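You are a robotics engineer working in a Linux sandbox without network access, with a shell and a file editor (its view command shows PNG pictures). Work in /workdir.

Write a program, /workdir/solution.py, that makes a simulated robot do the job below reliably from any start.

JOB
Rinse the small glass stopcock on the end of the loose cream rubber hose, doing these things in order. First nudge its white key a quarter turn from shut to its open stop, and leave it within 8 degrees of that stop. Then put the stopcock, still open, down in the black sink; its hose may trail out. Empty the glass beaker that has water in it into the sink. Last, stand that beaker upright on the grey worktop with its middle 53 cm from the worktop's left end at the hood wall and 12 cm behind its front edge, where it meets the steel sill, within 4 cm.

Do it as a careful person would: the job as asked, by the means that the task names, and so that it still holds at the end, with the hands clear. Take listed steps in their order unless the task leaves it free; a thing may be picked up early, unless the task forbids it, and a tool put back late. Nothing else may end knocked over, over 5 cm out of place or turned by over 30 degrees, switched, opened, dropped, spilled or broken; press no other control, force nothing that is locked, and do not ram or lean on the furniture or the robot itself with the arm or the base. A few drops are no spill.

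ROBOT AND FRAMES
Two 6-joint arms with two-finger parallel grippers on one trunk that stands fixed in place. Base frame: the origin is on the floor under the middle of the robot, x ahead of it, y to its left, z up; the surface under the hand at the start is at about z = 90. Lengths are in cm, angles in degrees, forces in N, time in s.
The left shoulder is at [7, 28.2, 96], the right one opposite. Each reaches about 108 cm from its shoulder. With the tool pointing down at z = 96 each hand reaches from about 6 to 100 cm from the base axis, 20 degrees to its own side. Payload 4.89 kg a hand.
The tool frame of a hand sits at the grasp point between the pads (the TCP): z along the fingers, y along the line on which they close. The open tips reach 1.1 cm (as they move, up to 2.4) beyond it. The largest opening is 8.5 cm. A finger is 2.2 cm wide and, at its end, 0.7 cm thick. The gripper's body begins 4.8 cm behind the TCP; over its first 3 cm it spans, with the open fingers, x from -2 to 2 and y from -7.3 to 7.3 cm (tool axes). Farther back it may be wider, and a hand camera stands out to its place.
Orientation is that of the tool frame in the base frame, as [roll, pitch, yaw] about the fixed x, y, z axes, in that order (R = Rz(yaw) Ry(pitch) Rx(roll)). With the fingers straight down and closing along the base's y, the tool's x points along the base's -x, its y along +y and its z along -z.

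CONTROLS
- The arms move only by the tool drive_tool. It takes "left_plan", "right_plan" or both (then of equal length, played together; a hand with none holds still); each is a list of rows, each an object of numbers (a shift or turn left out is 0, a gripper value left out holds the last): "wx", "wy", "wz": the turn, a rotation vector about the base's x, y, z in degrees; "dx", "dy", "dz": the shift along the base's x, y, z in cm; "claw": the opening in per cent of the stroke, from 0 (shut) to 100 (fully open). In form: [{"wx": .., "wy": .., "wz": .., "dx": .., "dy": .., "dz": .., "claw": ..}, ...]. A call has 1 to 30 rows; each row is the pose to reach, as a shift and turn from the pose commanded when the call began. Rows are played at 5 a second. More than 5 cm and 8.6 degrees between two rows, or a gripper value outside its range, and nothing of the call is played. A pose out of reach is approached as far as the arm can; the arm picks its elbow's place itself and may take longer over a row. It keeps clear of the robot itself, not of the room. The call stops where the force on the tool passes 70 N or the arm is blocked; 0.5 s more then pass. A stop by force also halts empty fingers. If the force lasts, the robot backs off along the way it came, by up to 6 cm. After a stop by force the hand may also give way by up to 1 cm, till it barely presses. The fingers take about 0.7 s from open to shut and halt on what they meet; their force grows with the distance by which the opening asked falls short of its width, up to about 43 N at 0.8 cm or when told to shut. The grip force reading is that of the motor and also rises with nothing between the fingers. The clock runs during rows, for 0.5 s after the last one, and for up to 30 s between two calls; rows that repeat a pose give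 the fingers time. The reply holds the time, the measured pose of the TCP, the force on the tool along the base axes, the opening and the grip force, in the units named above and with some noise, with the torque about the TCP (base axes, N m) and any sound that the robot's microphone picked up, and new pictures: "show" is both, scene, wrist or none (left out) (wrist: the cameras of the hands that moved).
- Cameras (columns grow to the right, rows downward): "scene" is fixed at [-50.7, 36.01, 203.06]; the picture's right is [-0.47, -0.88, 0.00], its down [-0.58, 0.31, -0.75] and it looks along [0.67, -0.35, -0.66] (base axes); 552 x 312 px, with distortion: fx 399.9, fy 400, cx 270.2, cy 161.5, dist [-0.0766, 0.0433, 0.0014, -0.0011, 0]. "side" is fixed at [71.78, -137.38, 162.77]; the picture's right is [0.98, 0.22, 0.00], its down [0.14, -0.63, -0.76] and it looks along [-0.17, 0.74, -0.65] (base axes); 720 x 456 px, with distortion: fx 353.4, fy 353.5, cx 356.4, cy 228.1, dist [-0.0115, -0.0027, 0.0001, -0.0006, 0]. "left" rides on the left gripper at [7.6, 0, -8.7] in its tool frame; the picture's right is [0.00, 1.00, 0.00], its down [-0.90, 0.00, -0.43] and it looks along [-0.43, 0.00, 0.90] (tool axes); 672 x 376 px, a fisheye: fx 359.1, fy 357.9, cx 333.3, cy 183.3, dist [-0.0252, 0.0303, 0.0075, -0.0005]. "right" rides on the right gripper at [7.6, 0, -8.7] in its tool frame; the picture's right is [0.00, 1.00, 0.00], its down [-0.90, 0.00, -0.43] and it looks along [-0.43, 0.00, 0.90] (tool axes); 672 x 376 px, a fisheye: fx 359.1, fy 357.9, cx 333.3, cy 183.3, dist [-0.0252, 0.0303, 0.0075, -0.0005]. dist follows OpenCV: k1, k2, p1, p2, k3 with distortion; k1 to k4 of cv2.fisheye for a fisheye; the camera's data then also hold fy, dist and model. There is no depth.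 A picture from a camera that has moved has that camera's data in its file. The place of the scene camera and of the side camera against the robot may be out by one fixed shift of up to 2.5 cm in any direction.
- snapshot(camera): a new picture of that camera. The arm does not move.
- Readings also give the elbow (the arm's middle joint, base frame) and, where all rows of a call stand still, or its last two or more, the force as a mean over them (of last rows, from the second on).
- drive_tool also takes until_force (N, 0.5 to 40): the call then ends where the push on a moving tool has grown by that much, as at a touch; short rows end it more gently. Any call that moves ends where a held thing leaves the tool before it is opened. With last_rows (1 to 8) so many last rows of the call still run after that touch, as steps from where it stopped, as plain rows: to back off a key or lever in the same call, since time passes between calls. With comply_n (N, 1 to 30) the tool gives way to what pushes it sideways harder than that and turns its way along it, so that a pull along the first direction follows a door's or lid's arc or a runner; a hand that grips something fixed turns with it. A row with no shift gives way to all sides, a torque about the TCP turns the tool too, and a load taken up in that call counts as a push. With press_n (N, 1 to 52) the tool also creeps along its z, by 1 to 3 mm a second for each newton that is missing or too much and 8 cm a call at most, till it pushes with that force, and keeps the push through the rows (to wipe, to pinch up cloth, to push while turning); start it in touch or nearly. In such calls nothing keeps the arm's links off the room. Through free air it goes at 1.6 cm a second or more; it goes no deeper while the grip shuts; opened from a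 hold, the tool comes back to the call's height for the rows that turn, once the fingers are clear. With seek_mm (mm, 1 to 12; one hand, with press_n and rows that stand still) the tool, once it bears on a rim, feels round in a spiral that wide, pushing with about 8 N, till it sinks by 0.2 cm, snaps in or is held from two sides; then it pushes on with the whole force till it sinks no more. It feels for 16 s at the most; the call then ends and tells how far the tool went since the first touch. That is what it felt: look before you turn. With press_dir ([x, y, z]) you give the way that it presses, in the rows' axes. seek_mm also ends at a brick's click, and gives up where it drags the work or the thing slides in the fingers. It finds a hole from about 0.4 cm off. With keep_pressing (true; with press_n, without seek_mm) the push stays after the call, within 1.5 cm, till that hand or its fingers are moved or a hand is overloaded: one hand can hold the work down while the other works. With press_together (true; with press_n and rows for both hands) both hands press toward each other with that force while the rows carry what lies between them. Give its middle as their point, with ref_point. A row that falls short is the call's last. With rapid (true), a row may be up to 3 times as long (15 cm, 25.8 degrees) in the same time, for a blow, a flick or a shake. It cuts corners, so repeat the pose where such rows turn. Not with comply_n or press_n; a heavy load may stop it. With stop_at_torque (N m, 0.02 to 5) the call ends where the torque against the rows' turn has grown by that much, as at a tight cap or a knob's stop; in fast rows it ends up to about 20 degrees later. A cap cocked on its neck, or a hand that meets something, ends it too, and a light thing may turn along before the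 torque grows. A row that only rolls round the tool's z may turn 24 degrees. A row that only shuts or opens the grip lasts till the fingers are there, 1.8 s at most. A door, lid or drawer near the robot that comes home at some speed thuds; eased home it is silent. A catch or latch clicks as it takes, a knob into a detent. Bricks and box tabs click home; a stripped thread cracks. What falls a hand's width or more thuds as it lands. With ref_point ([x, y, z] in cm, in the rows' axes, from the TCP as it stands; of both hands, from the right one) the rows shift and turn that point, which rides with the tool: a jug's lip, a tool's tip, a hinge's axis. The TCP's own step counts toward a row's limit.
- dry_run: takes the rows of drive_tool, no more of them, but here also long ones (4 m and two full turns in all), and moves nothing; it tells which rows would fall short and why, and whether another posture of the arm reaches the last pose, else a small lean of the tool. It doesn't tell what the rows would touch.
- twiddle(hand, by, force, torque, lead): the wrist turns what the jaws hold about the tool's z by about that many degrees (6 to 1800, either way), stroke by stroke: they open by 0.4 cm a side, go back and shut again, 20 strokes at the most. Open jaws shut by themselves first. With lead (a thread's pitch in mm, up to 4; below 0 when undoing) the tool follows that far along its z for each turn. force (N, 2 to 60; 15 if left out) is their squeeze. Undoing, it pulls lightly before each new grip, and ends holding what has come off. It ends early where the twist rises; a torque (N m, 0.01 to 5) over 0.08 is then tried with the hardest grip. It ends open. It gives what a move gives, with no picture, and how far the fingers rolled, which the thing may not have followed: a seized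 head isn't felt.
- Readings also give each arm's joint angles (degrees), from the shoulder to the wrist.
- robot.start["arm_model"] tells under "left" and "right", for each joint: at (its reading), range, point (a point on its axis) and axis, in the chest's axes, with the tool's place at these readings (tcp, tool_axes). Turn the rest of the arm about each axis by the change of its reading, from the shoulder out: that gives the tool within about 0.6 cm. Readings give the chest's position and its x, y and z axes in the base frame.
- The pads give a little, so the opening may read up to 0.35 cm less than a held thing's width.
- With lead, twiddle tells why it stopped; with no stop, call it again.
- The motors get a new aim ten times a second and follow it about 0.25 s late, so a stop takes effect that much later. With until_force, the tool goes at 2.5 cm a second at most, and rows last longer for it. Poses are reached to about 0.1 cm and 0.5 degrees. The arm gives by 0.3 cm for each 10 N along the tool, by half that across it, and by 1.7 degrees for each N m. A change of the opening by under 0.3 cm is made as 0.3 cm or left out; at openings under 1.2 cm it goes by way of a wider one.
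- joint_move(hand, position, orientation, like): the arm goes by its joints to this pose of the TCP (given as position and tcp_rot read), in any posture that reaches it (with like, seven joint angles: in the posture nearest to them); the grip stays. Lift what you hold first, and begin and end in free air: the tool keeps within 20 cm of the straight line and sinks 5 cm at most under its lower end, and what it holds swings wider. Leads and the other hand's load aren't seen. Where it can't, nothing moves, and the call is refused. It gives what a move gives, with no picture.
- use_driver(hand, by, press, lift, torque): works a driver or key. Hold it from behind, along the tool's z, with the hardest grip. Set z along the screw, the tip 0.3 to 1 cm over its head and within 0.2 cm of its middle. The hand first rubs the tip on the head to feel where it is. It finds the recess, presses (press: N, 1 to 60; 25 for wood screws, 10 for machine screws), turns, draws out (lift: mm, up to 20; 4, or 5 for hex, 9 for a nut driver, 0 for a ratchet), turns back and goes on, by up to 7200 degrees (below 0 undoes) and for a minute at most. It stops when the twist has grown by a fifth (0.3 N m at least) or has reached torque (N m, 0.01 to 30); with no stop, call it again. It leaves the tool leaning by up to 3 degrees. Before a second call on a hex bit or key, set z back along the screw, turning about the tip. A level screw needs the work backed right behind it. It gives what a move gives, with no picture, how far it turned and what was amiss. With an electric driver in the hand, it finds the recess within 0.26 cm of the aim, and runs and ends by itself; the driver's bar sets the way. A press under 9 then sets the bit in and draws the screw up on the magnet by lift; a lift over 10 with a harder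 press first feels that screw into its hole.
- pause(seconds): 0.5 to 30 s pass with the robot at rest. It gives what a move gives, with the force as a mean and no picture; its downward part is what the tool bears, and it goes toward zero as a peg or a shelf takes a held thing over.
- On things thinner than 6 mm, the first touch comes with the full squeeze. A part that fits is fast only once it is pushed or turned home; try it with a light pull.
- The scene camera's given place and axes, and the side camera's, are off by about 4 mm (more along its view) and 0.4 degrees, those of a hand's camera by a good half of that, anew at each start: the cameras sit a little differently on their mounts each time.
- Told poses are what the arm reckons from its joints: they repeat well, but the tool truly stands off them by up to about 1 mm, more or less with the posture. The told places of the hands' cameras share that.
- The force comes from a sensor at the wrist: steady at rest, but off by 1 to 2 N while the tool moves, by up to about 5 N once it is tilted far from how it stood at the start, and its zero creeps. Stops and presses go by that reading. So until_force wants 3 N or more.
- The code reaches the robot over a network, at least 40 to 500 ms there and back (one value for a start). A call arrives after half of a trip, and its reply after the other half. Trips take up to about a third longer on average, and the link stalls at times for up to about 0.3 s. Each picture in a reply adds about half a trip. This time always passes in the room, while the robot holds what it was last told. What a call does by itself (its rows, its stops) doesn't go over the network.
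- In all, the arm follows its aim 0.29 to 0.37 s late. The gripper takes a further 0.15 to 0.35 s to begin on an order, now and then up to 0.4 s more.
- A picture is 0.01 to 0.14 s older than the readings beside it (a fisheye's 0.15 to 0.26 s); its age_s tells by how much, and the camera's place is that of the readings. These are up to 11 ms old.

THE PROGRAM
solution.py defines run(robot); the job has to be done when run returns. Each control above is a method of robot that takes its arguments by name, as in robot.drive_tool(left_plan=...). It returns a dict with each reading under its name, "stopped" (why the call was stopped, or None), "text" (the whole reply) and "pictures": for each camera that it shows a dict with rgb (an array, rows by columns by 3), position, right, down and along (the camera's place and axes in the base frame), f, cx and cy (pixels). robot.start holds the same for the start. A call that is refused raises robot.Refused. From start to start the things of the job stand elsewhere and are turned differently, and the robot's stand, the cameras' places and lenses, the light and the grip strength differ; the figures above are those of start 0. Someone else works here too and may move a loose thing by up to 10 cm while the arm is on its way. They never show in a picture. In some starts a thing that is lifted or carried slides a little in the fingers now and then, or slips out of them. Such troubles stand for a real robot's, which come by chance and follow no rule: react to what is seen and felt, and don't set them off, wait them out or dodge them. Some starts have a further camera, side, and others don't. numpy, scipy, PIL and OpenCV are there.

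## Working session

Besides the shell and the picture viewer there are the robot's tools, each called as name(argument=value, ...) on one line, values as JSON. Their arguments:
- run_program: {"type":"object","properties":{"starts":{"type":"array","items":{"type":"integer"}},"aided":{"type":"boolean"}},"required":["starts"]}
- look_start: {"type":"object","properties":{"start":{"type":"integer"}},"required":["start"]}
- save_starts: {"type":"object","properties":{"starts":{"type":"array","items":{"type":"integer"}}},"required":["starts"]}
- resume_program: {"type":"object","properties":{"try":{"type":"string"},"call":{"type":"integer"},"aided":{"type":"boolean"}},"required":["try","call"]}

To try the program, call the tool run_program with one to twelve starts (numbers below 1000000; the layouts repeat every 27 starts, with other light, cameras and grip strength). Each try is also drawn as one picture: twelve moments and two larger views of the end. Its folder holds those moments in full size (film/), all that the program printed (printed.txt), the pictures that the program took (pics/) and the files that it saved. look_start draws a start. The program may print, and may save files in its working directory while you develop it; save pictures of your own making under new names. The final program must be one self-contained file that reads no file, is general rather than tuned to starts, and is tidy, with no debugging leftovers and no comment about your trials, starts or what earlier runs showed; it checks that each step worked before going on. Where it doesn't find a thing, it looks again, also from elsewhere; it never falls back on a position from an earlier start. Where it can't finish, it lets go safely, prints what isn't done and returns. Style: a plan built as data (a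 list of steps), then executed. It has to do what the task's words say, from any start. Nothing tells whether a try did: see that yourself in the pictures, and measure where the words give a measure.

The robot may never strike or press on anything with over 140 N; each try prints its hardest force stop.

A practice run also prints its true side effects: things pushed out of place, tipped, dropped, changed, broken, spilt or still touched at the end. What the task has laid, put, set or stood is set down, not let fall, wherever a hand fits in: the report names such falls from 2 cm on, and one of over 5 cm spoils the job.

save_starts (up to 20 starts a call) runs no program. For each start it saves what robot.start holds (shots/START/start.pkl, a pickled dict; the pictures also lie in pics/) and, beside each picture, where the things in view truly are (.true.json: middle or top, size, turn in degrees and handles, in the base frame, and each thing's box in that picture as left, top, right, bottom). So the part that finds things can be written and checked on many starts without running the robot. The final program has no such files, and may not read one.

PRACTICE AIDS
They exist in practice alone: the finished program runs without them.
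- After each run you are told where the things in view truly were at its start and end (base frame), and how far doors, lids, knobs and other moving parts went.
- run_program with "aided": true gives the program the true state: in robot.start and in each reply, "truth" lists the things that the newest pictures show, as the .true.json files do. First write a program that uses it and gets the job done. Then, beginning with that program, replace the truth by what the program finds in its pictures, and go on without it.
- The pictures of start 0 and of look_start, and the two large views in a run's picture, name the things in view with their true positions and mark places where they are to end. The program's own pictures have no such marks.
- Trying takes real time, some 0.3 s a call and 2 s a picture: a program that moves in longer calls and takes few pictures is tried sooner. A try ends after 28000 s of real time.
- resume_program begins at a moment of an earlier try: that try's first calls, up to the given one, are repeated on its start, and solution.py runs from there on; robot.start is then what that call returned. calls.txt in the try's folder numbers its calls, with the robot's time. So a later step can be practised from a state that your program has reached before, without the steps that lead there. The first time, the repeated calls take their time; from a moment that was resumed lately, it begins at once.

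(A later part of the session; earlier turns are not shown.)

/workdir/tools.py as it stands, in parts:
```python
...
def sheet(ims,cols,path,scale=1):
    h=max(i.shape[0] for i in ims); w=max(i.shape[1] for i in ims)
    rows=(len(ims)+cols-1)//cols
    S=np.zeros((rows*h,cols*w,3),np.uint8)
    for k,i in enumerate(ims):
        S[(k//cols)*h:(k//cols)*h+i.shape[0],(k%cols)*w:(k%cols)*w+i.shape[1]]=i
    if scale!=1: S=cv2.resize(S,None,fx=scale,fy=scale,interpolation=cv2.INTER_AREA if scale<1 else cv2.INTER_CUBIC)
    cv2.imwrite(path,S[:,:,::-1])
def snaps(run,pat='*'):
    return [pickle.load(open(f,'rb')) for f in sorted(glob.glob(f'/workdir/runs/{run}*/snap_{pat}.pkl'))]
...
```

run_program(starts=[47,36], aided=true)

```text
start 47: the program ran to its end; ended at 195 s after 109 calls; force stops 0; side effects: none; picture: runs/009_start47/film.png
truly, at the start (base frame, cm): stopcock key middle [49.9, -15.8, 93.0], turned to 0.0 degrees (shut 0.0, open 90.0); glass stopcock middle [48.1, -12.9, 91.1], turned 121.0 degrees; cup sink top [68.0, 38.0, 75.7], turned -90.0 degrees; tall beaker middle [50.0, 13.0, 95.6], turned -90.0 degrees; cup sink middle [68.0, 38.0, 80.7], turned -90.0 degrees; hood worktop front top [47.5, -50.0, 90.0], turned -90.0 degrees; tube cap middle [70.7, 2.8, 100.3], turned -90.0 degrees; tube cap middle [69.7, 7.1, 100.3], turned -90.0 degrees; assay tube middle [70.7, 2.8, 95.5], turned -90.0 degrees; evaporating basin middle [71.0, -13.0, 91.8], turned -90.0 degrees; sponge middle [71.0, 20.5, 91.6]; spare hose middle [29.4, -2.6, 87.1]; stirring rod middle [63.3, 5.0, 90.3], turned -94.0 degrees; assay tube middle [69.7, 7.1, 95.5], turned -90.0 degrees; small rack middle [72.0, 2.0, 92.6], turned -77.0 degrees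; medium beaker middle [68.0, -37.0, 94.8], turned -62.0 degrees
truly, at the end (base frame, cm): glass stopcock middle [73.5, 36.2, 76.7], turned 153.0 degrees; cup sink top [68.0, 38.0, 75.7], turned -90.0 degrees; tall beaker middle [47.3, 0.0, 95.6], turned -91.0 degrees; cup sink middle [68.0, 38.0, 80.7], turned -90.0 degrees; hood worktop front top [47.5, -50.0, 90.0], turned -90.0 degrees; stirring rod middle [63.3, 5.0, 90.3], turned -94.0 degrees; tube cap middle [70.7, 2.8, 100.3], turned -90.0 degrees; evaporating basin middle [71.0, -13.0, 91.8], turned -90.0 degrees; tube cap middle [69.7, 7.1, 100.3], turned -90.0 degrees; assay tube middle [70.7, 2.8, 95.5], turned -90.0 degrees; assay tube middle [69.7, 7.1, 95.5], turned -90.0 degrees; small rack middle [72.0, 2.0, 92.6], turned -77.0 degrees; hood light switch middle [25.2, 58.0, 130.1], turned to 11.0 degrees (shut -11.0, open 11.0); hood fan switch middle [25.2, 58.0, 115.1], turned to 11.0 degrees (shut -11.0, open 11.0); spare hose middle [56.1, 38.3, 87.0]; medium beaker middle [68.0, -37.0, 94.8], turned -62.0 degrees
truly, parts that move: stopcock key turns from 0 (shut) to 90 (open) degrees: 0 at the start, 0 to 90 on the way, 90 at the end; hood fan switch turns from -11 (shut) to 11 (open) degrees: 11 at the start, 11 to 11 on the way, 11 at the end; battery balance tare key slides from 0 (shut) to 2 (open) mm: -0 at the start, -0 to -0 on the way, -0 at the end; water tap lever turns from 0 (shut) to 80 (open) degrees: 0 at the start, 0 to 0 on the way, 0 at the end; hood light switch turns from -11 (shut) to 11 (open) degrees: 11 at the start, 11 to 11 on the way, 11 at the end
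Could not stand the beaker at its place: the beaker does not stand at its place.

start 36: the program ran to its end; ended at 201 s after 108 calls; force stops 0; side effects: none; picture: runs/009_start36/film.png
truly, at the start (base frame, cm): stopcock key middle [54.2, -21.7, 93.0], turned to 0.0 degrees (shut 0.0, open 90.0); glass stopcock middle [54.6, -18.3, 91.1], turned 84.0 degrees; cup sink top [68.0, 38.0, 75.7], turned -90.0 degrees; tall beaker middle [50.0, 13.0, 95.6], turned -90.0 degrees; cup sink middle [68.0, 38.0, 80.7], turned -90.0 degrees; hood worktop front top [47.5, -50.0, 90.0], turned -90.0 degrees; spare hose middle [45.3, 0.8, 92.1]; tube cap middle [70.7, 2.8, 100.3], turned -90.0 degrees; tube cap middle [69.7, 7.1, 100.3], turned -90.0 degrees; sponge middle [71.0, 20.5, 91.6]; evaporating basin middle [71.0, -13.0, 91.8], turned -90.0 degrees; assay tube middle [70.7, 2.8, 95.5], turned -90.0 degrees; stirring rod middle [63.3, 5.0, 90.3], turned -94.0 degrees; assay tube middle [69.7, 7.1, 95.5], turned -90.0 degrees; medium beaker middle [68.0, -37.0, 94.8], turned -62.0 degrees; small rack middle [72.0, 2.0, 92.6], turned -77.0 degrees
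truly, at the end (base frame, cm): stopcock key middle [76.4, 32.4, 78.7], turned to 89.8 degrees (shut 0.0, open 90.0); glass stopcock middle [74.3, 35.1, 76.7], turned 127.0 degrees; cup sink top [68.0, 38.0, 75.7], turned -90.0 degrees; tall beaker middle [47.1, 0.3, 95.6], turned -90.0 degrees; cup sink middle [68.0, 38.0, 80.7], turned -90.0 degrees; hood worktop front top [47.5, -50.0, 90.0], turned -90.0 degrees; tube cap middle [70.7, 2.8, 100.3], turned -90.0 degrees; tube cap middle [69.7, 7.1, 100.3], turned -90.0 degrees; hood light switch middle [25.2, 58.0, 130.1], turned to 11.0 degrees (shut -11.0, open 11.0); hood fan switch middle [25.2, 58.0, 115.1], turned to 11.0 degrees (shut -11.0, open 11.0); stirring rod middle [63.3, 5.0, 90.3], turned -94.0 degrees; assay tube middle [70.7, 2.8, 95.5], turned -90.0 degrees; evaporating basin middle [71.0, -13.0, 91.8], turned -90.0 degrees; assay tube middle [69.7, 7.1, 95.5], turned -90.0 degrees; sponge middle [71.0, 20.5, 91.6]; small rack middle [72.0, 2.0, 92.6], turned -77.0 degrees
truly, parts that move: stopcock key turns from 0 (shut) to 90 (open) degrees: 0 at the start, 0 to 89.8 on the way, 89.8 at the end; hood fan switch turns from -11 (shut) to 11 (open) degrees: 11 at the start, 11 to 11 on the way, 11 at the end; battery balance tare key slides from 0 (shut) to 2 (open) mm: -0 at the start, -0 to -0 on the way, -0 at the end; water tap lever turns from 0 (shut) to 80 (open) degrees: 0 at the start, 0 to 0 on the way, 0 at the end; hood light switch turns from -11 (shut) to 11 (open) degrees: 11 at the start, 11 to 11 on the way, 11 at the end
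Done.
```

```bash
cd /workdir; cut -c1-170 runs/*_start47/log.txt
```

```text
c1 t1.9 survey l [38.0, 25.0, 128.04] F [0.4, 0.0, -0.4] o 8.5 
c3 snap 1 left survey TRUE key [49.9, -15.8, 92.2] 0.0 yaw -59.0 tilt 0 bk [50.0, 13.0, 95.6]
    camera_shift ([0.16, -0.16, -0.28], 0.62)
    find_hood ([67.75, 38.23, 0.0], [0.13, 32.7, 14.7])
c4 t4.4 seek_stopcock.travel r [39.94, -13.81, 122.96] F [0.1, 0.2, 0.0] o 8.5 
c6 snap 2 right survey.seek_stopcock TRUE key [49.9, -15.8, 92.2] 0.0 yaw -59.0 tilt 0 bk [50.0, 13.0, 95.6]
    camera_shift ([-0.17, 0.49, -0.04], 0.94)
    find_stopcock ('collar', [46.26, -10.5], 'key', [49.71, -16.0], 'yaw', -57.9, 'turned', -1.1)
    trace_hose (22, 32)
c7 t7.5 seek_beaker.travel l [45.79, 22.13, 126.0] F [0.1, 0.0, 0.3] o 8.5 
c9 snap 3 left survey.seek_beaker TRUE key [49.9, -15.8, 92.2] 0.0 yaw -59.0 tilt 0 bk [50.0, 13.0, 95.6]
    camera_shift ([0.16, -0.16, -0.28], 0.6)
    find_beaker ([49.95, 13.1], 0.52)
    plan_key_turn (2.5, 'left', (35, 0, False), (2, 10, 0))
c10 t12.8 park.travel r [39.9, -49.81, 120.03] F [-0.7, 0.6, 0.1] o 0.0 
c11 t16.1 close_look.travel l [48.78, -14.67, 107.01] F [0.6, 0.3, -0.4] o 8.5 
c13 snap 4 left open_key.close_look TRUE key [49.9, -15.8, 92.2] 0.0 yaw -59.0 tilt 0 bk [50.0, 13.0, 95.6]
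    camera_shift ([0.14, -0.22, -0.31], 1.0)
    find_stopcock ('collar', [46.43, -10.22], 'key', [49.83, -15.82], 'yaw', -58.8, 'turned', 1.8)
    trace_hose (4, -2)
c15 snap 5 right open_key.close_look TRUE key [49.9, -15.8, 92.2] 0.0 yaw -59.0 tilt 0 bk [50.0, 13.0, 95.6]
    find_beaker ([60.75, 1.78], 0.1)
    find_beaker ([59.55, 7.42], 0.06)
c16 t21.4 grasp_collar.travel l [45.82, -9.27, 97.74] F [-0.3, -0.9, 1.1] o 3.43 
c18 snap 6 left open_key.grasp_collar TRUE key [49.9, -15.8, 92.2] 0.0 yaw -59.0 tilt 0 bk [50.0, 13.0, 95.6]
c19 t25.5 open_key.grasp_collar l [45.85, -9.3, 92.68] F [-0.8, -0.4, 1.0] o 3.43 
c20 t26.9 open_key.grasp_collar l [45.84, -9.29, 92.69] F [-0.9, -0.5, 1.0] o 1.72 
c21 t31.9 view_key.travel r [49.58, -18.72, 102.45] F [-0.4, 0.0, 0.6] o 0.0 
c22 t33.2 view_key.travel r [50.67, -15.14, 100.47] F [-0.7, -0.2, 0.2] o 0.0 
c24 snap 7 right open_key.view_key TRUE key [49.8, -15.8, 92.2] 0.0 yaw -58.0 tilt 0 bk [50.0, 13.0, 95.6]
c25 t35.8 open_key.nudge r [52.34, -16.34, 97.52] F [-0.5, 0.8, 0.9] o 0.0 
c26 t37.9 open_key.nudge r [52.32, -16.32, 95.51] F [-0.1, 0.2, 1.2] o 0.0 
c27 t41.2 open_key.nudge r [50.96, -15.0, 95.54] F [0.8, 0.1, 0.4] o 0.0 
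c28 t43.7 open_key.nudge r [50.72, -15.18, 95.56] F [2.7, 2.8, -0.3] o 0.0 
c29 t44.6 open_key.nudge r [51.11, -14.91, 95.53] F [-0.4, 0.2, 0.5] o 0.0 
c30 t45.5 open_key.nudge r [51.11, -14.91, 98.46] F [-0.4, 0.4, -0.1] o 0.0 
c31 t46.4 view_key.travel r [50.67, -15.26, 100.5] F [-0.1, 0.2, 0.0] o 0.0 
c33 snap 8 right open_key.view_key TRUE key [49.8, -15.8, 92.2] 90.0 yaw -59.0 tilt 0 bk [50.0, 13.0, 95.6]
c34 t53.0 park.travel r [40.86, -46.82, 118.33] F [-0.2, 0.8, 0.3] o 0.0 
c35 t54.2 park.travel r [39.91, -49.85, 120.03] F [-0.1, 0.5, -0.1] o 0.0 
c36 t55.5 open_key l [45.83, -9.27, 92.69] F [-0.3, -1.0, 0.8] o 3.35 
c37 t57.4 open_key l [45.82, -9.27, 99.68] F [-0.3, -0.4, -0.2] o 3.35 
    plan_laying ((0, 10, False), [67.35, 38.83, 78.35], [160.0, 0.0, 135.0])
c38 t61.8 close_look.travel l [49.1, -14.73, 106.99] F [0.4, 0.3, -0.2] o 8.5 
c40 snap 9 left lay_stopcock.close_look TRUE key [49.8, -15.8, 92.2] 90.0 yaw -59.0 tilt 0 bk [50.0, 13.0, 95.6]
    find_stopcock ('collar', [46.42, -10.26], 'key', [49.77, -15.86], 'yaw', -59.1, 'turned', 91.1)
    trace_hose (4, -1)
c42 snap 10 right lay_stopcock.close_look TRUE key [49.8, -15.8, 92.2] 90.0 yaw -59.0 tilt 0 bk [50.0, 13.0, 95.6]
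    find_beaker ([59.79, 1.9], 0.08)
    find_beaker ([59.63, 7.26], 0.06)
c43 t66.4 grasp_collar.travel l [46.17, -10.38, 97.72] F [0.2, -0.2, 0.2] o 3.39 
c45 snap 11 left lay_stopcock.grasp_collar TRUE key [49.8, -15.8, 92.2] 90.0 yaw -59.0 tilt 0 bk [50.0, 13.0, 95.6]
c46 t70.5 lay_stopcock.grasp_collar l [46.18, -10.38, 92.69] F [0.2, -0.4, -0.4] o 3.39 
c47 t71.8 lay_stopcock.grasp_collar l [46.17, -10.38, 92.69] F [-0.1, -0.4, -0.3] o 1.68 
c48 t73.9 lay_stopcock l [46.18, -10.37, 96.72] F [-0.6, -0.6, -1.8] o 1.68 
c49 t77.8 lay_stopcock l [46.17, -10.37, 127.98] F [0.2, -0.2, -2.0] o 1.68 
c50 t80.1 lay_stopcock l [36.82, 2.16, 132.99] F [-0.2, -0.2, -1.6] o 1.68 
c51 t82.8 lay_stopcock l [36.86, 2.14, 132.97] F [-0.8, -0.3, -2.1] o 1.68 
c52 t86.1 lay_stopcock l [37.73, 33.16, 132.97] F [-0.3, -0.9, -2.1] o 1.68 
c53 t88.4 lay_stopcock l [45.73, 36.24, 118.0] F [-0.1, -0.8, -1.7] o 1.68 
c54 t91.1 lay_stopcock l [60.39, 38.83, 99.97] F [-0.4, -0.7, -1.3] o 1.68 
c55 t93.0 lay_stopcock l [65.35, 38.81, 91.99] F [-0.2, -0.4, -1.5] o 1.68 
c56 t98.0 lay_stopcock l [67.34, 38.86, 81.33] F [0.2, -0.9, -1.1] o 1.68 
c57 t101.4 lay_stopcock l [67.33, 38.82, 78.45] F [0.7, -0.3, -0.7] o 1.68 stopped in row 14 (left hand): the force on the tool changed by as much as was asked; the 
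c58 t102.7 lay_stopcock l [67.32, 38.81, 78.5] F [0.6, -0.2, 1.3] o 3.43 
c59 t104.4 lay_stopcock l [67.28, 38.81, 80.45] F [-0.2, -0.6, -1.4] o 3.43 
c60 t106.5 lay_stopcock l [65.35, 38.82, 91.99] F [0.4, -0.6, -1.4] o 3.43 
c62 snap 12 left lay_stopcock TRUE key [77.0, 35.6, 76.8] 90.0 yaw -27.0 tilt 90 bk [50.0, 13.0, 95.6]
c63 t109.6 lay_stopcock l [60.33, 38.82, 99.99] F [-0.3, -0.4, -1.3] o 3.43 
c65 snap 13 left lay_stopcock TRUE key [77.0, 35.6, 76.8] 90.0 yaw -27.0 tilt 90 bk [50.0, 13.0, 95.6]
c66 t113.4 lay_stopcock.travel l [53.77, 31.22, 112.08] F [0.3, 0.4, -0.7] o 8.5 
c68 snap 14 left lay_stopcock TRUE key [77.0, 35.6, 76.8] 90.0 yaw -27.0 tilt 90 bk [50.0, 13.0, 95.6]
c69 t116.7 park.travel l [43.8, 24.18, 124.02] F [0.4, 0.2, -1.0] o 0.0 
c71 snap 15 left empty_beaker.take_beaker TRUE key [77.0, 35.6, 76.8] 90.0 yaw -27.0 tilt 90 bk [50.0, 13.0, 95.6]
    find_beaker ([49.83, 12.82], 0.52)
c72 t121.9 empty_beaker.take_beaker r [49.89, -29.76, 118.01] F [1.2, 1.9, -1.8] o 0.0 
c73 t124.8 take_beaker.travel r [40.17, 1.29, 105.73] F [1.4, 1.8, -1.1] o 8.46 
c75 snap 16 right empty_beaker.take_beaker TRUE key [77.0, 35.6, 76.8] 90.0 yaw -27.0 tilt 90 bk [50.0, 13.0, 95.6]
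    camera_shift ([-0.08, 0.49, -0.07], 0.83)
    find_beaker ([50.03, 13.02], 0.51)
c76 t128.0 take_beaker.travel r [43.65, 5.25, 97.82] F [1.2, 2.0, -0.8] o 8.46 
c78 snap 17 right empty_beaker.take_beaker TRUE key [77.0, 35.6, 76.8] 90.0 yaw -27.0 tilt 90 bk [50.0, 13.0, 95.6]
    camera_shift ([-0.07, 0.5, -0.09], 0.83)
    find_beaker ([49.99, 12.86], 0.48)
c79 t130.3 take_beaker.travel r [45.75, 7.83, 96.75] F [1.3, 1.9, -1.0] o 8.46 
c81 snap 18 right empty_beaker.take_beaker TRUE key [77.0, 35.6, 76.8] 90.0 yaw -27.0 tilt 90 bk [50.0, 13.0, 95.6]
    camera_shift ([-0.08, 0.45, -0.1], 0.83)
    find_beaker ([49.99, 12.82], 0.5)
c82 t132.6 empty_beaker.take_beaker r [46.18, 8.16, 96.79] F [1.1, 1.8, -1.1] o 8.46 
c83 t136.2 empty_beaker.take_beaker r [49.97, 12.76, 96.83] F [0.9, 1.7, -1.2] o 8.46 
c84 t138.2 empty_beaker.take_beaker r [49.96, 12.76, 96.83] F [1.4, 1.5, -1.3] o 7.88 
c85 t140.1 empty_beaker.take_beaker r [49.98, 12.81, 98.32] F [1.1, 2.1, -4.9] o 7.88 
c86 t142.2 empty_beaker.take_beaker r [49.96, 12.77, 105.01] F [0.9, 2.3, -4.4] o 7.88 
c87 t146.3 empty_beaker r [70.67, 33.14, 104.94] F [1.2, 1.7, -4.9] o 7.88 
c88 t147.8 empty_beaker r [70.67, 33.13, 104.94] F [1.3, 1.5, -5.0] o 7.88 
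c90 snap 19 right empty_beaker TRUE key [77.0, 35.6, 76.8] 90.0 yaw -27.0 tilt 90 bk [71.0, 33.4, 103.7]
c91 t154.3 empty_beaker r [71.51, 31.86, 105.01] F [1.7, 1.8, -4.7] o 7.88 
c92 t159.4 empty_beaker r [69.6, 34.57, 104.96] F [1.4, 1.6, -2.7] o 7.88 
c93 t161.1 empty_beaker r [68.78, 35.8, 104.98] F [1.5, 1.8, -2.9] o 7.88 
c94 t162.6 empty_beaker r [68.77, 35.8, 105.01] F [1.9, 1.9, -2.9] o 7.88 
c95 t164.2 empty_beaker r [68.77, 35.8, 105.01] F [1.4, 2.0, -2.9] o 7.88 
c96 t169.3 empty_beaker r [71.39, 32.13, 104.99] F [1.4, 1.6, -3.0] o 7.88 
c97 t170.8 empty_beaker r [70.67, 33.11, 104.98] F [1.8, 2.0, -2.9] o 7.88 
c98 t172.4 empty_beaker r [70.67, 33.1, 104.98] F [1.7, 1.8, -2.9] o 7.88 
c99 t177.5 stand_beaker.put_beaker_down r [47.63, 0.45, 104.95] F [1.2, 2.5, -2.2] o 7.88 
c100 t178.5 stand_beaker.put_beaker_down r [47.13, -0.12, 104.99] F [1.1, 2.3, -2.8] o 7.88 
c102 snap 20 right stand_beaker.put_beaker_down TRUE key [77.0, 35.6, 76.8] 90.0 yaw -27.0 tilt 90 bk [47.3, 0.1, 103.7]
c103 t184.8 stand_beaker.put_beaker_down r [47.15, -0.11, 98.85] F [1.1, 1.8, -1.8] o 7.88 
c104 t187.2 stand_beaker.put_beaker_down r [47.18, -0.13, 96.85] F [1.4, 2.6, -0.2] o 7.88 stopped in row 9 (right hand): the force on the tool changed by as much as was 
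c105 t188.6 stand_beaker.put_beaker_down r [47.17, -0.13, 96.85] F [1.1, 2.2, -0.5] o 8.5 
c106 t191.7 stand_beaker.put_beaker_down r [41.41, -7.04, 96.8] F [1.7, 2.6, -1.2] o 8.5 
c107 t193.4 stand_beaker.put_beaker_down r [38.81, -10.12, 105.84] F [1.2, 2.2, -1.3] o 8.5 
c109 snap 21 right stand_beaker TRUE key [77.0, 35.6, 76.8] 90.0 yaw -27.0 tilt 90 bk [47.3, 0.0, 95.6]
    camera_shift ([-0.12, 0.48, -0.04], 0.85)
    find_beaker ([47.46, 0.08], 0.35)
```

```bash
cd /workdir
python - <<'E'
from lib import *
ims=[]
for r in ('009_start47','009_start36'):
    S=snaps(r)
    for i in ((2,4,11,12,13,14,17,19,20) if '47' in r else (11,12,13)):
        im=np.array(S[i]['pic']['rgb']).copy(); cv2.putText(im,'%s %d'%(r[-2:],i+1),(5,20),0,.7,(255,255,0),2); ims.append(im)
sheet(ims,3,'v/a.png',.85)
E
```

```text
(no output)
```

View /workdir/v/a.png

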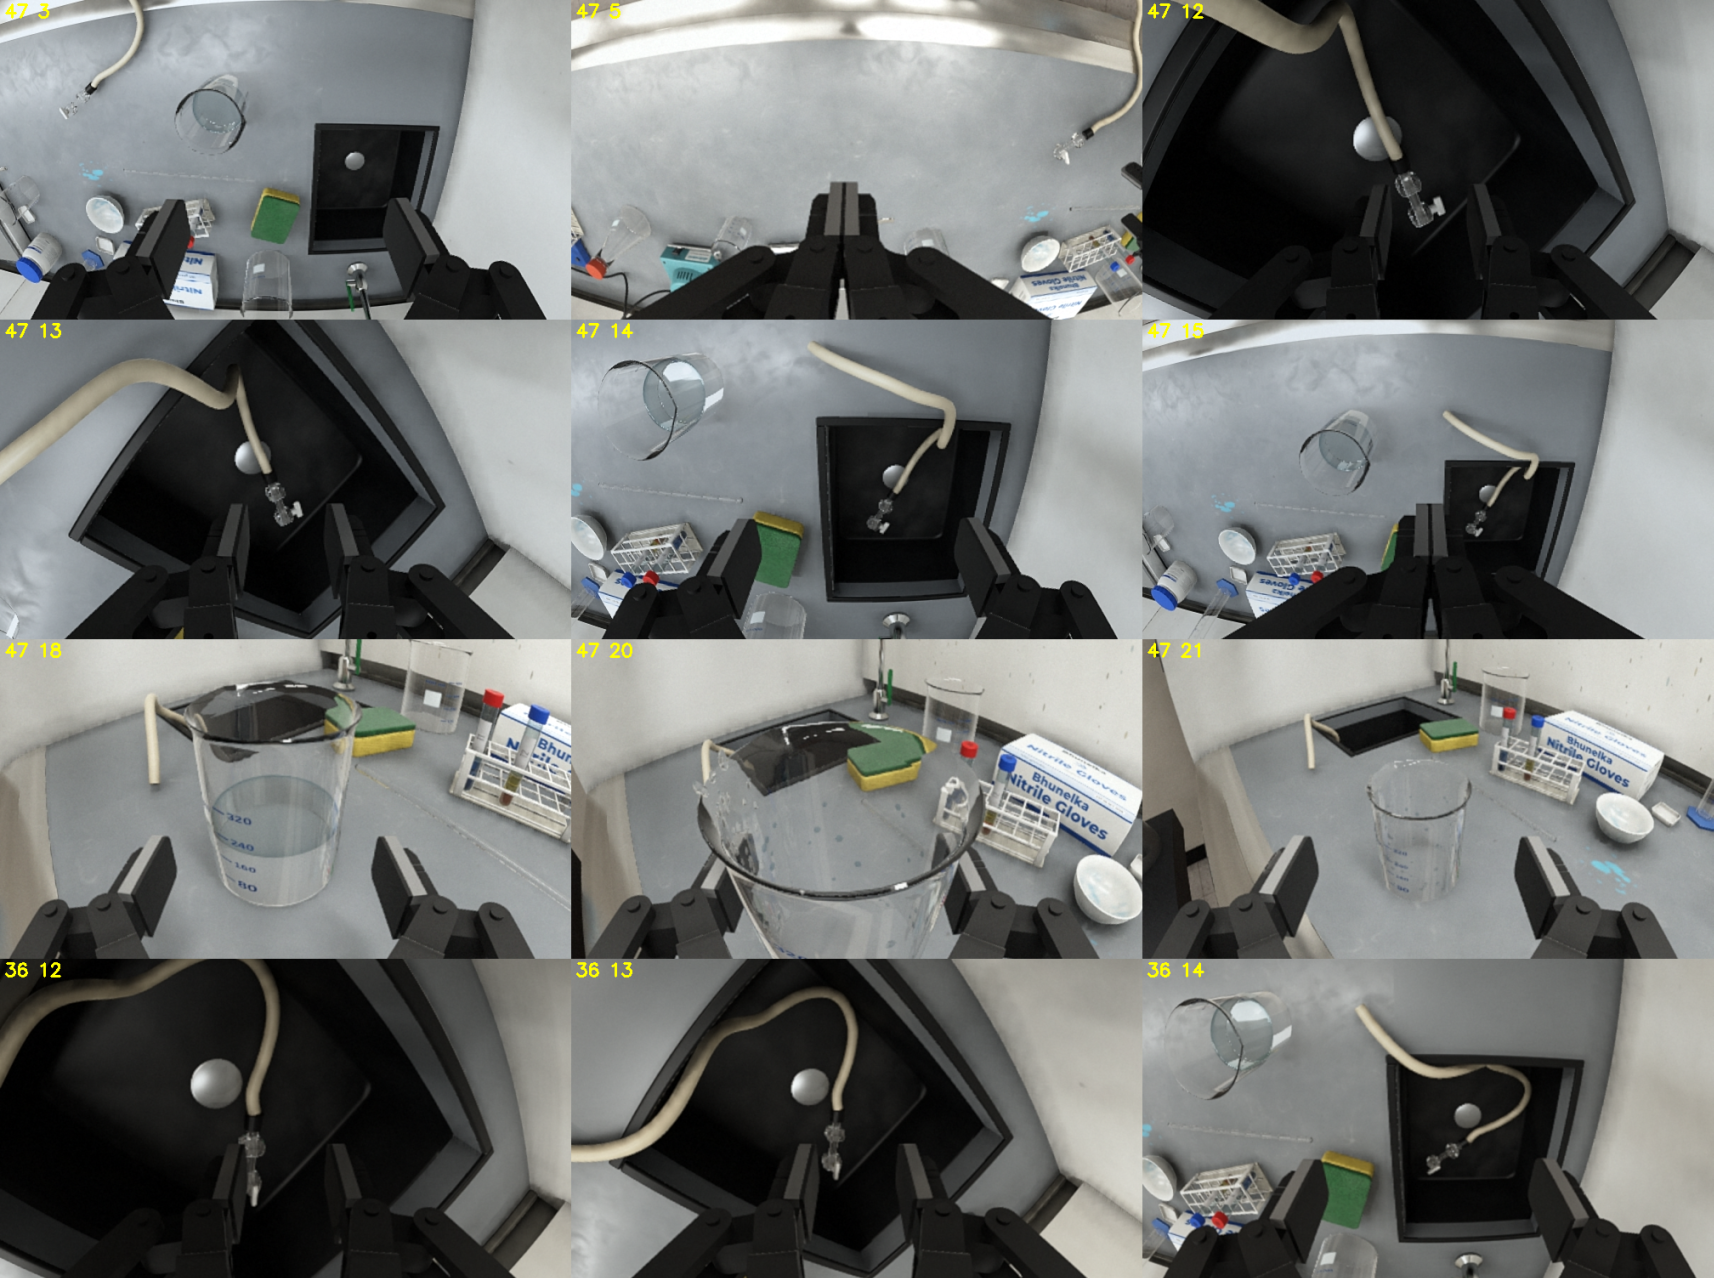

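```bash
cd /workdir; wc -l src/*; cat src/a_geom.py src/b_model.py
```

```text
   97 src/a_geom.py
  119 src/b_model.py
  117 src/c_cam.py
  171 src/c_find.py
   93 src/d_arm.py
  134 src/e_plan.py
  327 src/f_job.py
   18 src/g_run.py
   56 src/x_dev.py
 1132 total
"""Open a glass stopcock, lay it in the sink, empty the beaker over it and stand the beaker at its place.

Lengths are in cm and angles in degrees, in the robot's base frame.
"""
import itertools
import math

import cv2
import numpy as np
from scipy import ndimage, optimize
from scipy.spatial.transform import Rotation, Slerp

X, Y, Z = np.eye(3)

# The task's measures.
TOP = 90.0
GOAL_FROM_WALL, GOAL_FROM_EDGE = 53.0, 12.0

# The shapes of the things.
SINK_RIM, SINK_OPENING, SINK_DEPTH = (28.0, 22.0), (26.0, 20.0), 14.3
COLLAR_Z, COLLAR_RADIUS, KEY_TO_COLLAR = TOP + 1.1, 0.8, 6.6
KEY_TOP, KEY_DEPTH, KEY_HALF_LENGTH, KEY_HALF_WIDTH = TOP + 3.8, 0.7, 1.2, 0.25
HOSE_RADIUS = 0.6
BEAKER_RADIUS, RIM_RADIUS, BEAKER_HEIGHT = 3.85, 4.2, 11.1

# The gripper.
STROKE, TIP, OPEN_TIP, FINGER_HALF_WIDTH, FINGER_THICKNESS = 8.5, 2.4, 1.1, 1.1, 0.7

# How things are held.
COLLAR_OPENING, GRIP_Z, POURING_YAW = 3.4, TOP + 6.8, 35.0


class Trouble(Exception):
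    """A step did not work."""


# ---------------------------------------------------------------- geometry

def vec(*values):
    return np.array(values, float)


def norm(v):
    return float(np.linalg.norm(v))


def unit(v):
    return np.asarray(v, float) / norm(v)


def level(v, z=0.0):
    return vec(v[0], v[1], z)


def heading(angle):
    return vec(math.cos(math.radians(angle)), math.sin(math.radians(angle)), 0)


def headings(angles):
    return np.array([heading(angle) for angle in angles])


def bearing(v):
    return math.degrees(math.atan2(v[1], v[0]))


def wrap(angle, period=360.0):
    return (angle + period / 2) % period - period / 2


def turn(axis, angle):
    return cv2.Rodrigues(unit(axis) * math.radians(angle))[0]


def turn_vector(rot):
    return Rotation.from_matrix(rot).as_rotvec(degrees=True)


def tool(yaw, pitch=0.0, lean=0.0, reverse=False):
    """Fingers down, then swung by pitch toward yaw and by lean toward its left.

    The camera is on the side that faces away from yaw, or with reverse on the other side.
    """
    down = np.diag([1.0, -1.0, -1.0] if reverse else [-1.0, 1.0, -1.0])
    return turn(Z, yaw) @ turn(X, lean) @ turn(Y, -pitch) @ down


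def beads(start, end, radius):
    """Spheres (x, y, z, radius) that fill a rod."""
    count = max(1, math.ceil(norm(np.subtract(end, start)) / (0.8 * radius)))
    return np.column_stack([np.linspace(start, end, count + 1), np.full(count + 1, radius)])


def gap_between(a, b):
    return float((np.linalg.norm(a[:, None, :3] - b[None, :, :3], axis=2) - a[:, None, 3] - b[None, :, 3]).min())


# ---------------------------------------------------------------- the arms and the room

def hand_shape(opening):
    """The gripper behind its fingertips, with its camera, as spheres in the tool frame."""
    parts = [beads((0, 0, -10.5), (0, 0, -26), 4.0), beads((0, -2, -7.5), (0, 2, -7.5), 2.2),
             beads((-3.8, 0, -10), (-3.8, 0, -11), 2.3), beads((4, 0, -12), (8.2, 0, -10.1), 1.2),
             beads((8.2, -0.5, -10.1), (8.2, 0.5, -10.1), 2.0)]
    for side, x in itertools.product((-1, 1), (-0.9, 0.9)):
        joint = (x, side * (opening / 2 + 1.9), -2.2 - 0.15 * opening)
        knuckle = (x, side * (5.4 + 0.12 * opening), -6.6 - 0.25 * opening)
        parts += [beads((x / 2, side * (opening / 2 + 0.6), -1), (x / 2, side * (opening / 2 + 0.6), -2), 0.75),
                  beads(joint, knuckle, 1.0)]
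    return np.vstack(parts)


def tip_reach(opening):
    return TIP - (TIP - OPEN_TIP) * (opening / STROKE) ** 2


def finger_shape(opening):
    """What the fingers hide from the hand's camera, as spheres in the tool frame."""
    end, parts = tip_reach(opening), []
    for side, x in itertools.product((-1, 1), (-0.7, 0.7)):
        y = side * (opening / 2 + 0.45)
        parts += [beads((x, y, end - 0.3), (x, y, end - 4), 0.8), beads((x, y + side, end - 2.5), (x, y + side, end - 6), 1.3)]
    return np.vstack(parts)


class Linkage:
    """Where the links of one arm stand for a pose of its tool."""

    def __init__(self, model, chest):
        point = np.array(model["point"]) + chest
        across = np.array(model["axis"][1])
        self.base = point[0]
        self.offset = (point[6] - point[0]) @ across
        self.side = -np.sign(self.offset)
        self.upper = norm(np.cross(point[3] - point[1], across))
        self.fore = norm(np.cross(point[4] - point[3], across))
        finger = np.array(model["tool_axes"][2])
        self.link = norm(np.cross(point[6] - point[5], finger))
        self.hand = (np.array(model["tcp"]) + chest - point[5]) @ finger

    def wrist(self, position, finger, flipped):
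        """The wrist's centre, the arm plane's forward and left axes, and the axis of the last link."""
        centre = position - self.hand * finger
        out = level(centre - self.base)
        ahead = heading(bearing(out) - math.degrees(math.asin(np.clip(self.offset / norm(out), -1, 1))))
        left = vec(-ahead[1], ahead[0], 0)
        return centre, ahead, left, unit(np.cross(finger, left)) * (-1 if flipped else 1)

    def roll(self, position, rot, flipped=False):
        """The last joint's angle about the fingers."""
        last = self.wrist(position, rot[:, 2], flipped)[3]
        return math.degrees(math.atan2(last @ rot[:, 1], -last @ rot[:, 0]))

    def oriented(self, position, finger, roll, flipped=False):
        x = turn(finger, roll) @ -self.wrist(position, finger, flipped)[3]
        return np.column_stack([x, np.cross(finger, x), finger])

    def shape(self, position, rot, hand, flipped=False, strict=True):
        """Spheres that fill the arm and the hand, or None if the pose is beyond the joints."""
        centre, ahead, left, last = self.wrist(position, rot[:, 2], flipped)
        outward = self.side * left
        wrist = centre - self.link * last - self.offset * left
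        span = norm(wrist - self.base)
        reachable = (22 < span < self.upper + self.fore - 1.5 and abs(rot[:, 2] @ left) < 0.94
                     and abs(self.roll(position, rot, flipped)) < 172)
        if strict and not reachable:
            return None
        span = min(span, self.upper + self.fore - 0.01)
        rise = math.atan2(wrist[2] - self.base[2], (wrist - self.base) @ ahead)
        rise += math.acos((span ** 2 + self.upper ** 2 - self.fore ** 2) / (2 * span * self.upper))
        elbow = self.base + self.upper * (math.cos(rise) * ahead + math.sin(rise) * Z)
        corner = centre - self.link * last
        return np.vstack([
            np.column_stack([position + hand[:, :3] @ rot.T, hand[:, 3]]),
            beads(corner - last, centre, 4.0), beads(wrist + 1.3 * outward, corner, 4.0),
            beads(elbow, wrist, 4.0), beads(elbow - 2 * outward, elbow - 14 * outward, 5.6),
            beads(self.base - 13.8 * outward, elbow - 13.8 * outward, 5.2)])


class Hood:
    """The hood's fixed parts, placed by the sink's middle and heading and by the worktop's two edges."""

    def __init__(self, sink, yaw, to_edge, to_wall):
        self.sink, self.yaw, self.to_edge, self.to_wall = level(sink), yaw, to_edge, to_wall
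        self.axes = turn(Z, yaw)
        self.goal = self.at(GOAL_FROM_EDGE - to_edge, to_wall - GOAL_FROM_WALL, TOP)
        tap = [self.at(3, 0, TOP + 26), self.at(3.5, 0, TOP + 34), self.at(19, 0, TOP + 34), self.at(19, 0, TOP)]
        self.tap = np.vstack([beads(a, b, 1.2) for a, b in zip(tap, tap[1:])])

    def at(self, back, left, z):
        return self.sink + self.axes @ vec(back, left, z)

    def local(self, points):
        return (np.asarray(points)[..., :3] - self.sink) @ self.axes

    def clearance(self, spheres, beaker=None):
        """The gap from spheres to the hood, to the row of things at its back and to the beaker."""
        (back, left, z), radius = self.local(spheres).T, spheres[:, 3]

        def outside(*distances):
            distances = np.array(distances)
            return np.linalg.norm(np.maximum(distances, 0), axis=0) + np.minimum(distances.max(axis=0), 0)

        front = -self.to_edge - 10
        to_opening = np.minimum(SINK_OPENING[0] / 2 - abs(back), SINK_OPENING[1] / 2 - abs(left))
        gaps = [outside(z - TOP, front - back, to_opening),
                outside(self.to_wall - left, front - back),
                outside(TOP + 82 - z, back - front - 6),
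                outside(z - TOP - 11, 0.5 - back, left + SINK_RIM[1] / 2),
                outside(z - TOP - 10, -4 - back, left + 70)]
        if beaker is not None:
            across = np.linalg.norm(spheres[:, :2] - beaker[:2], axis=1)
            gaps.append(outside(z - TOP - BEAKER_HEIGHT, across - RIM_RADIUS - 0.2))
        return min(float((np.array(gaps) - radius).min()), gap_between(spheres, self.tap))
```

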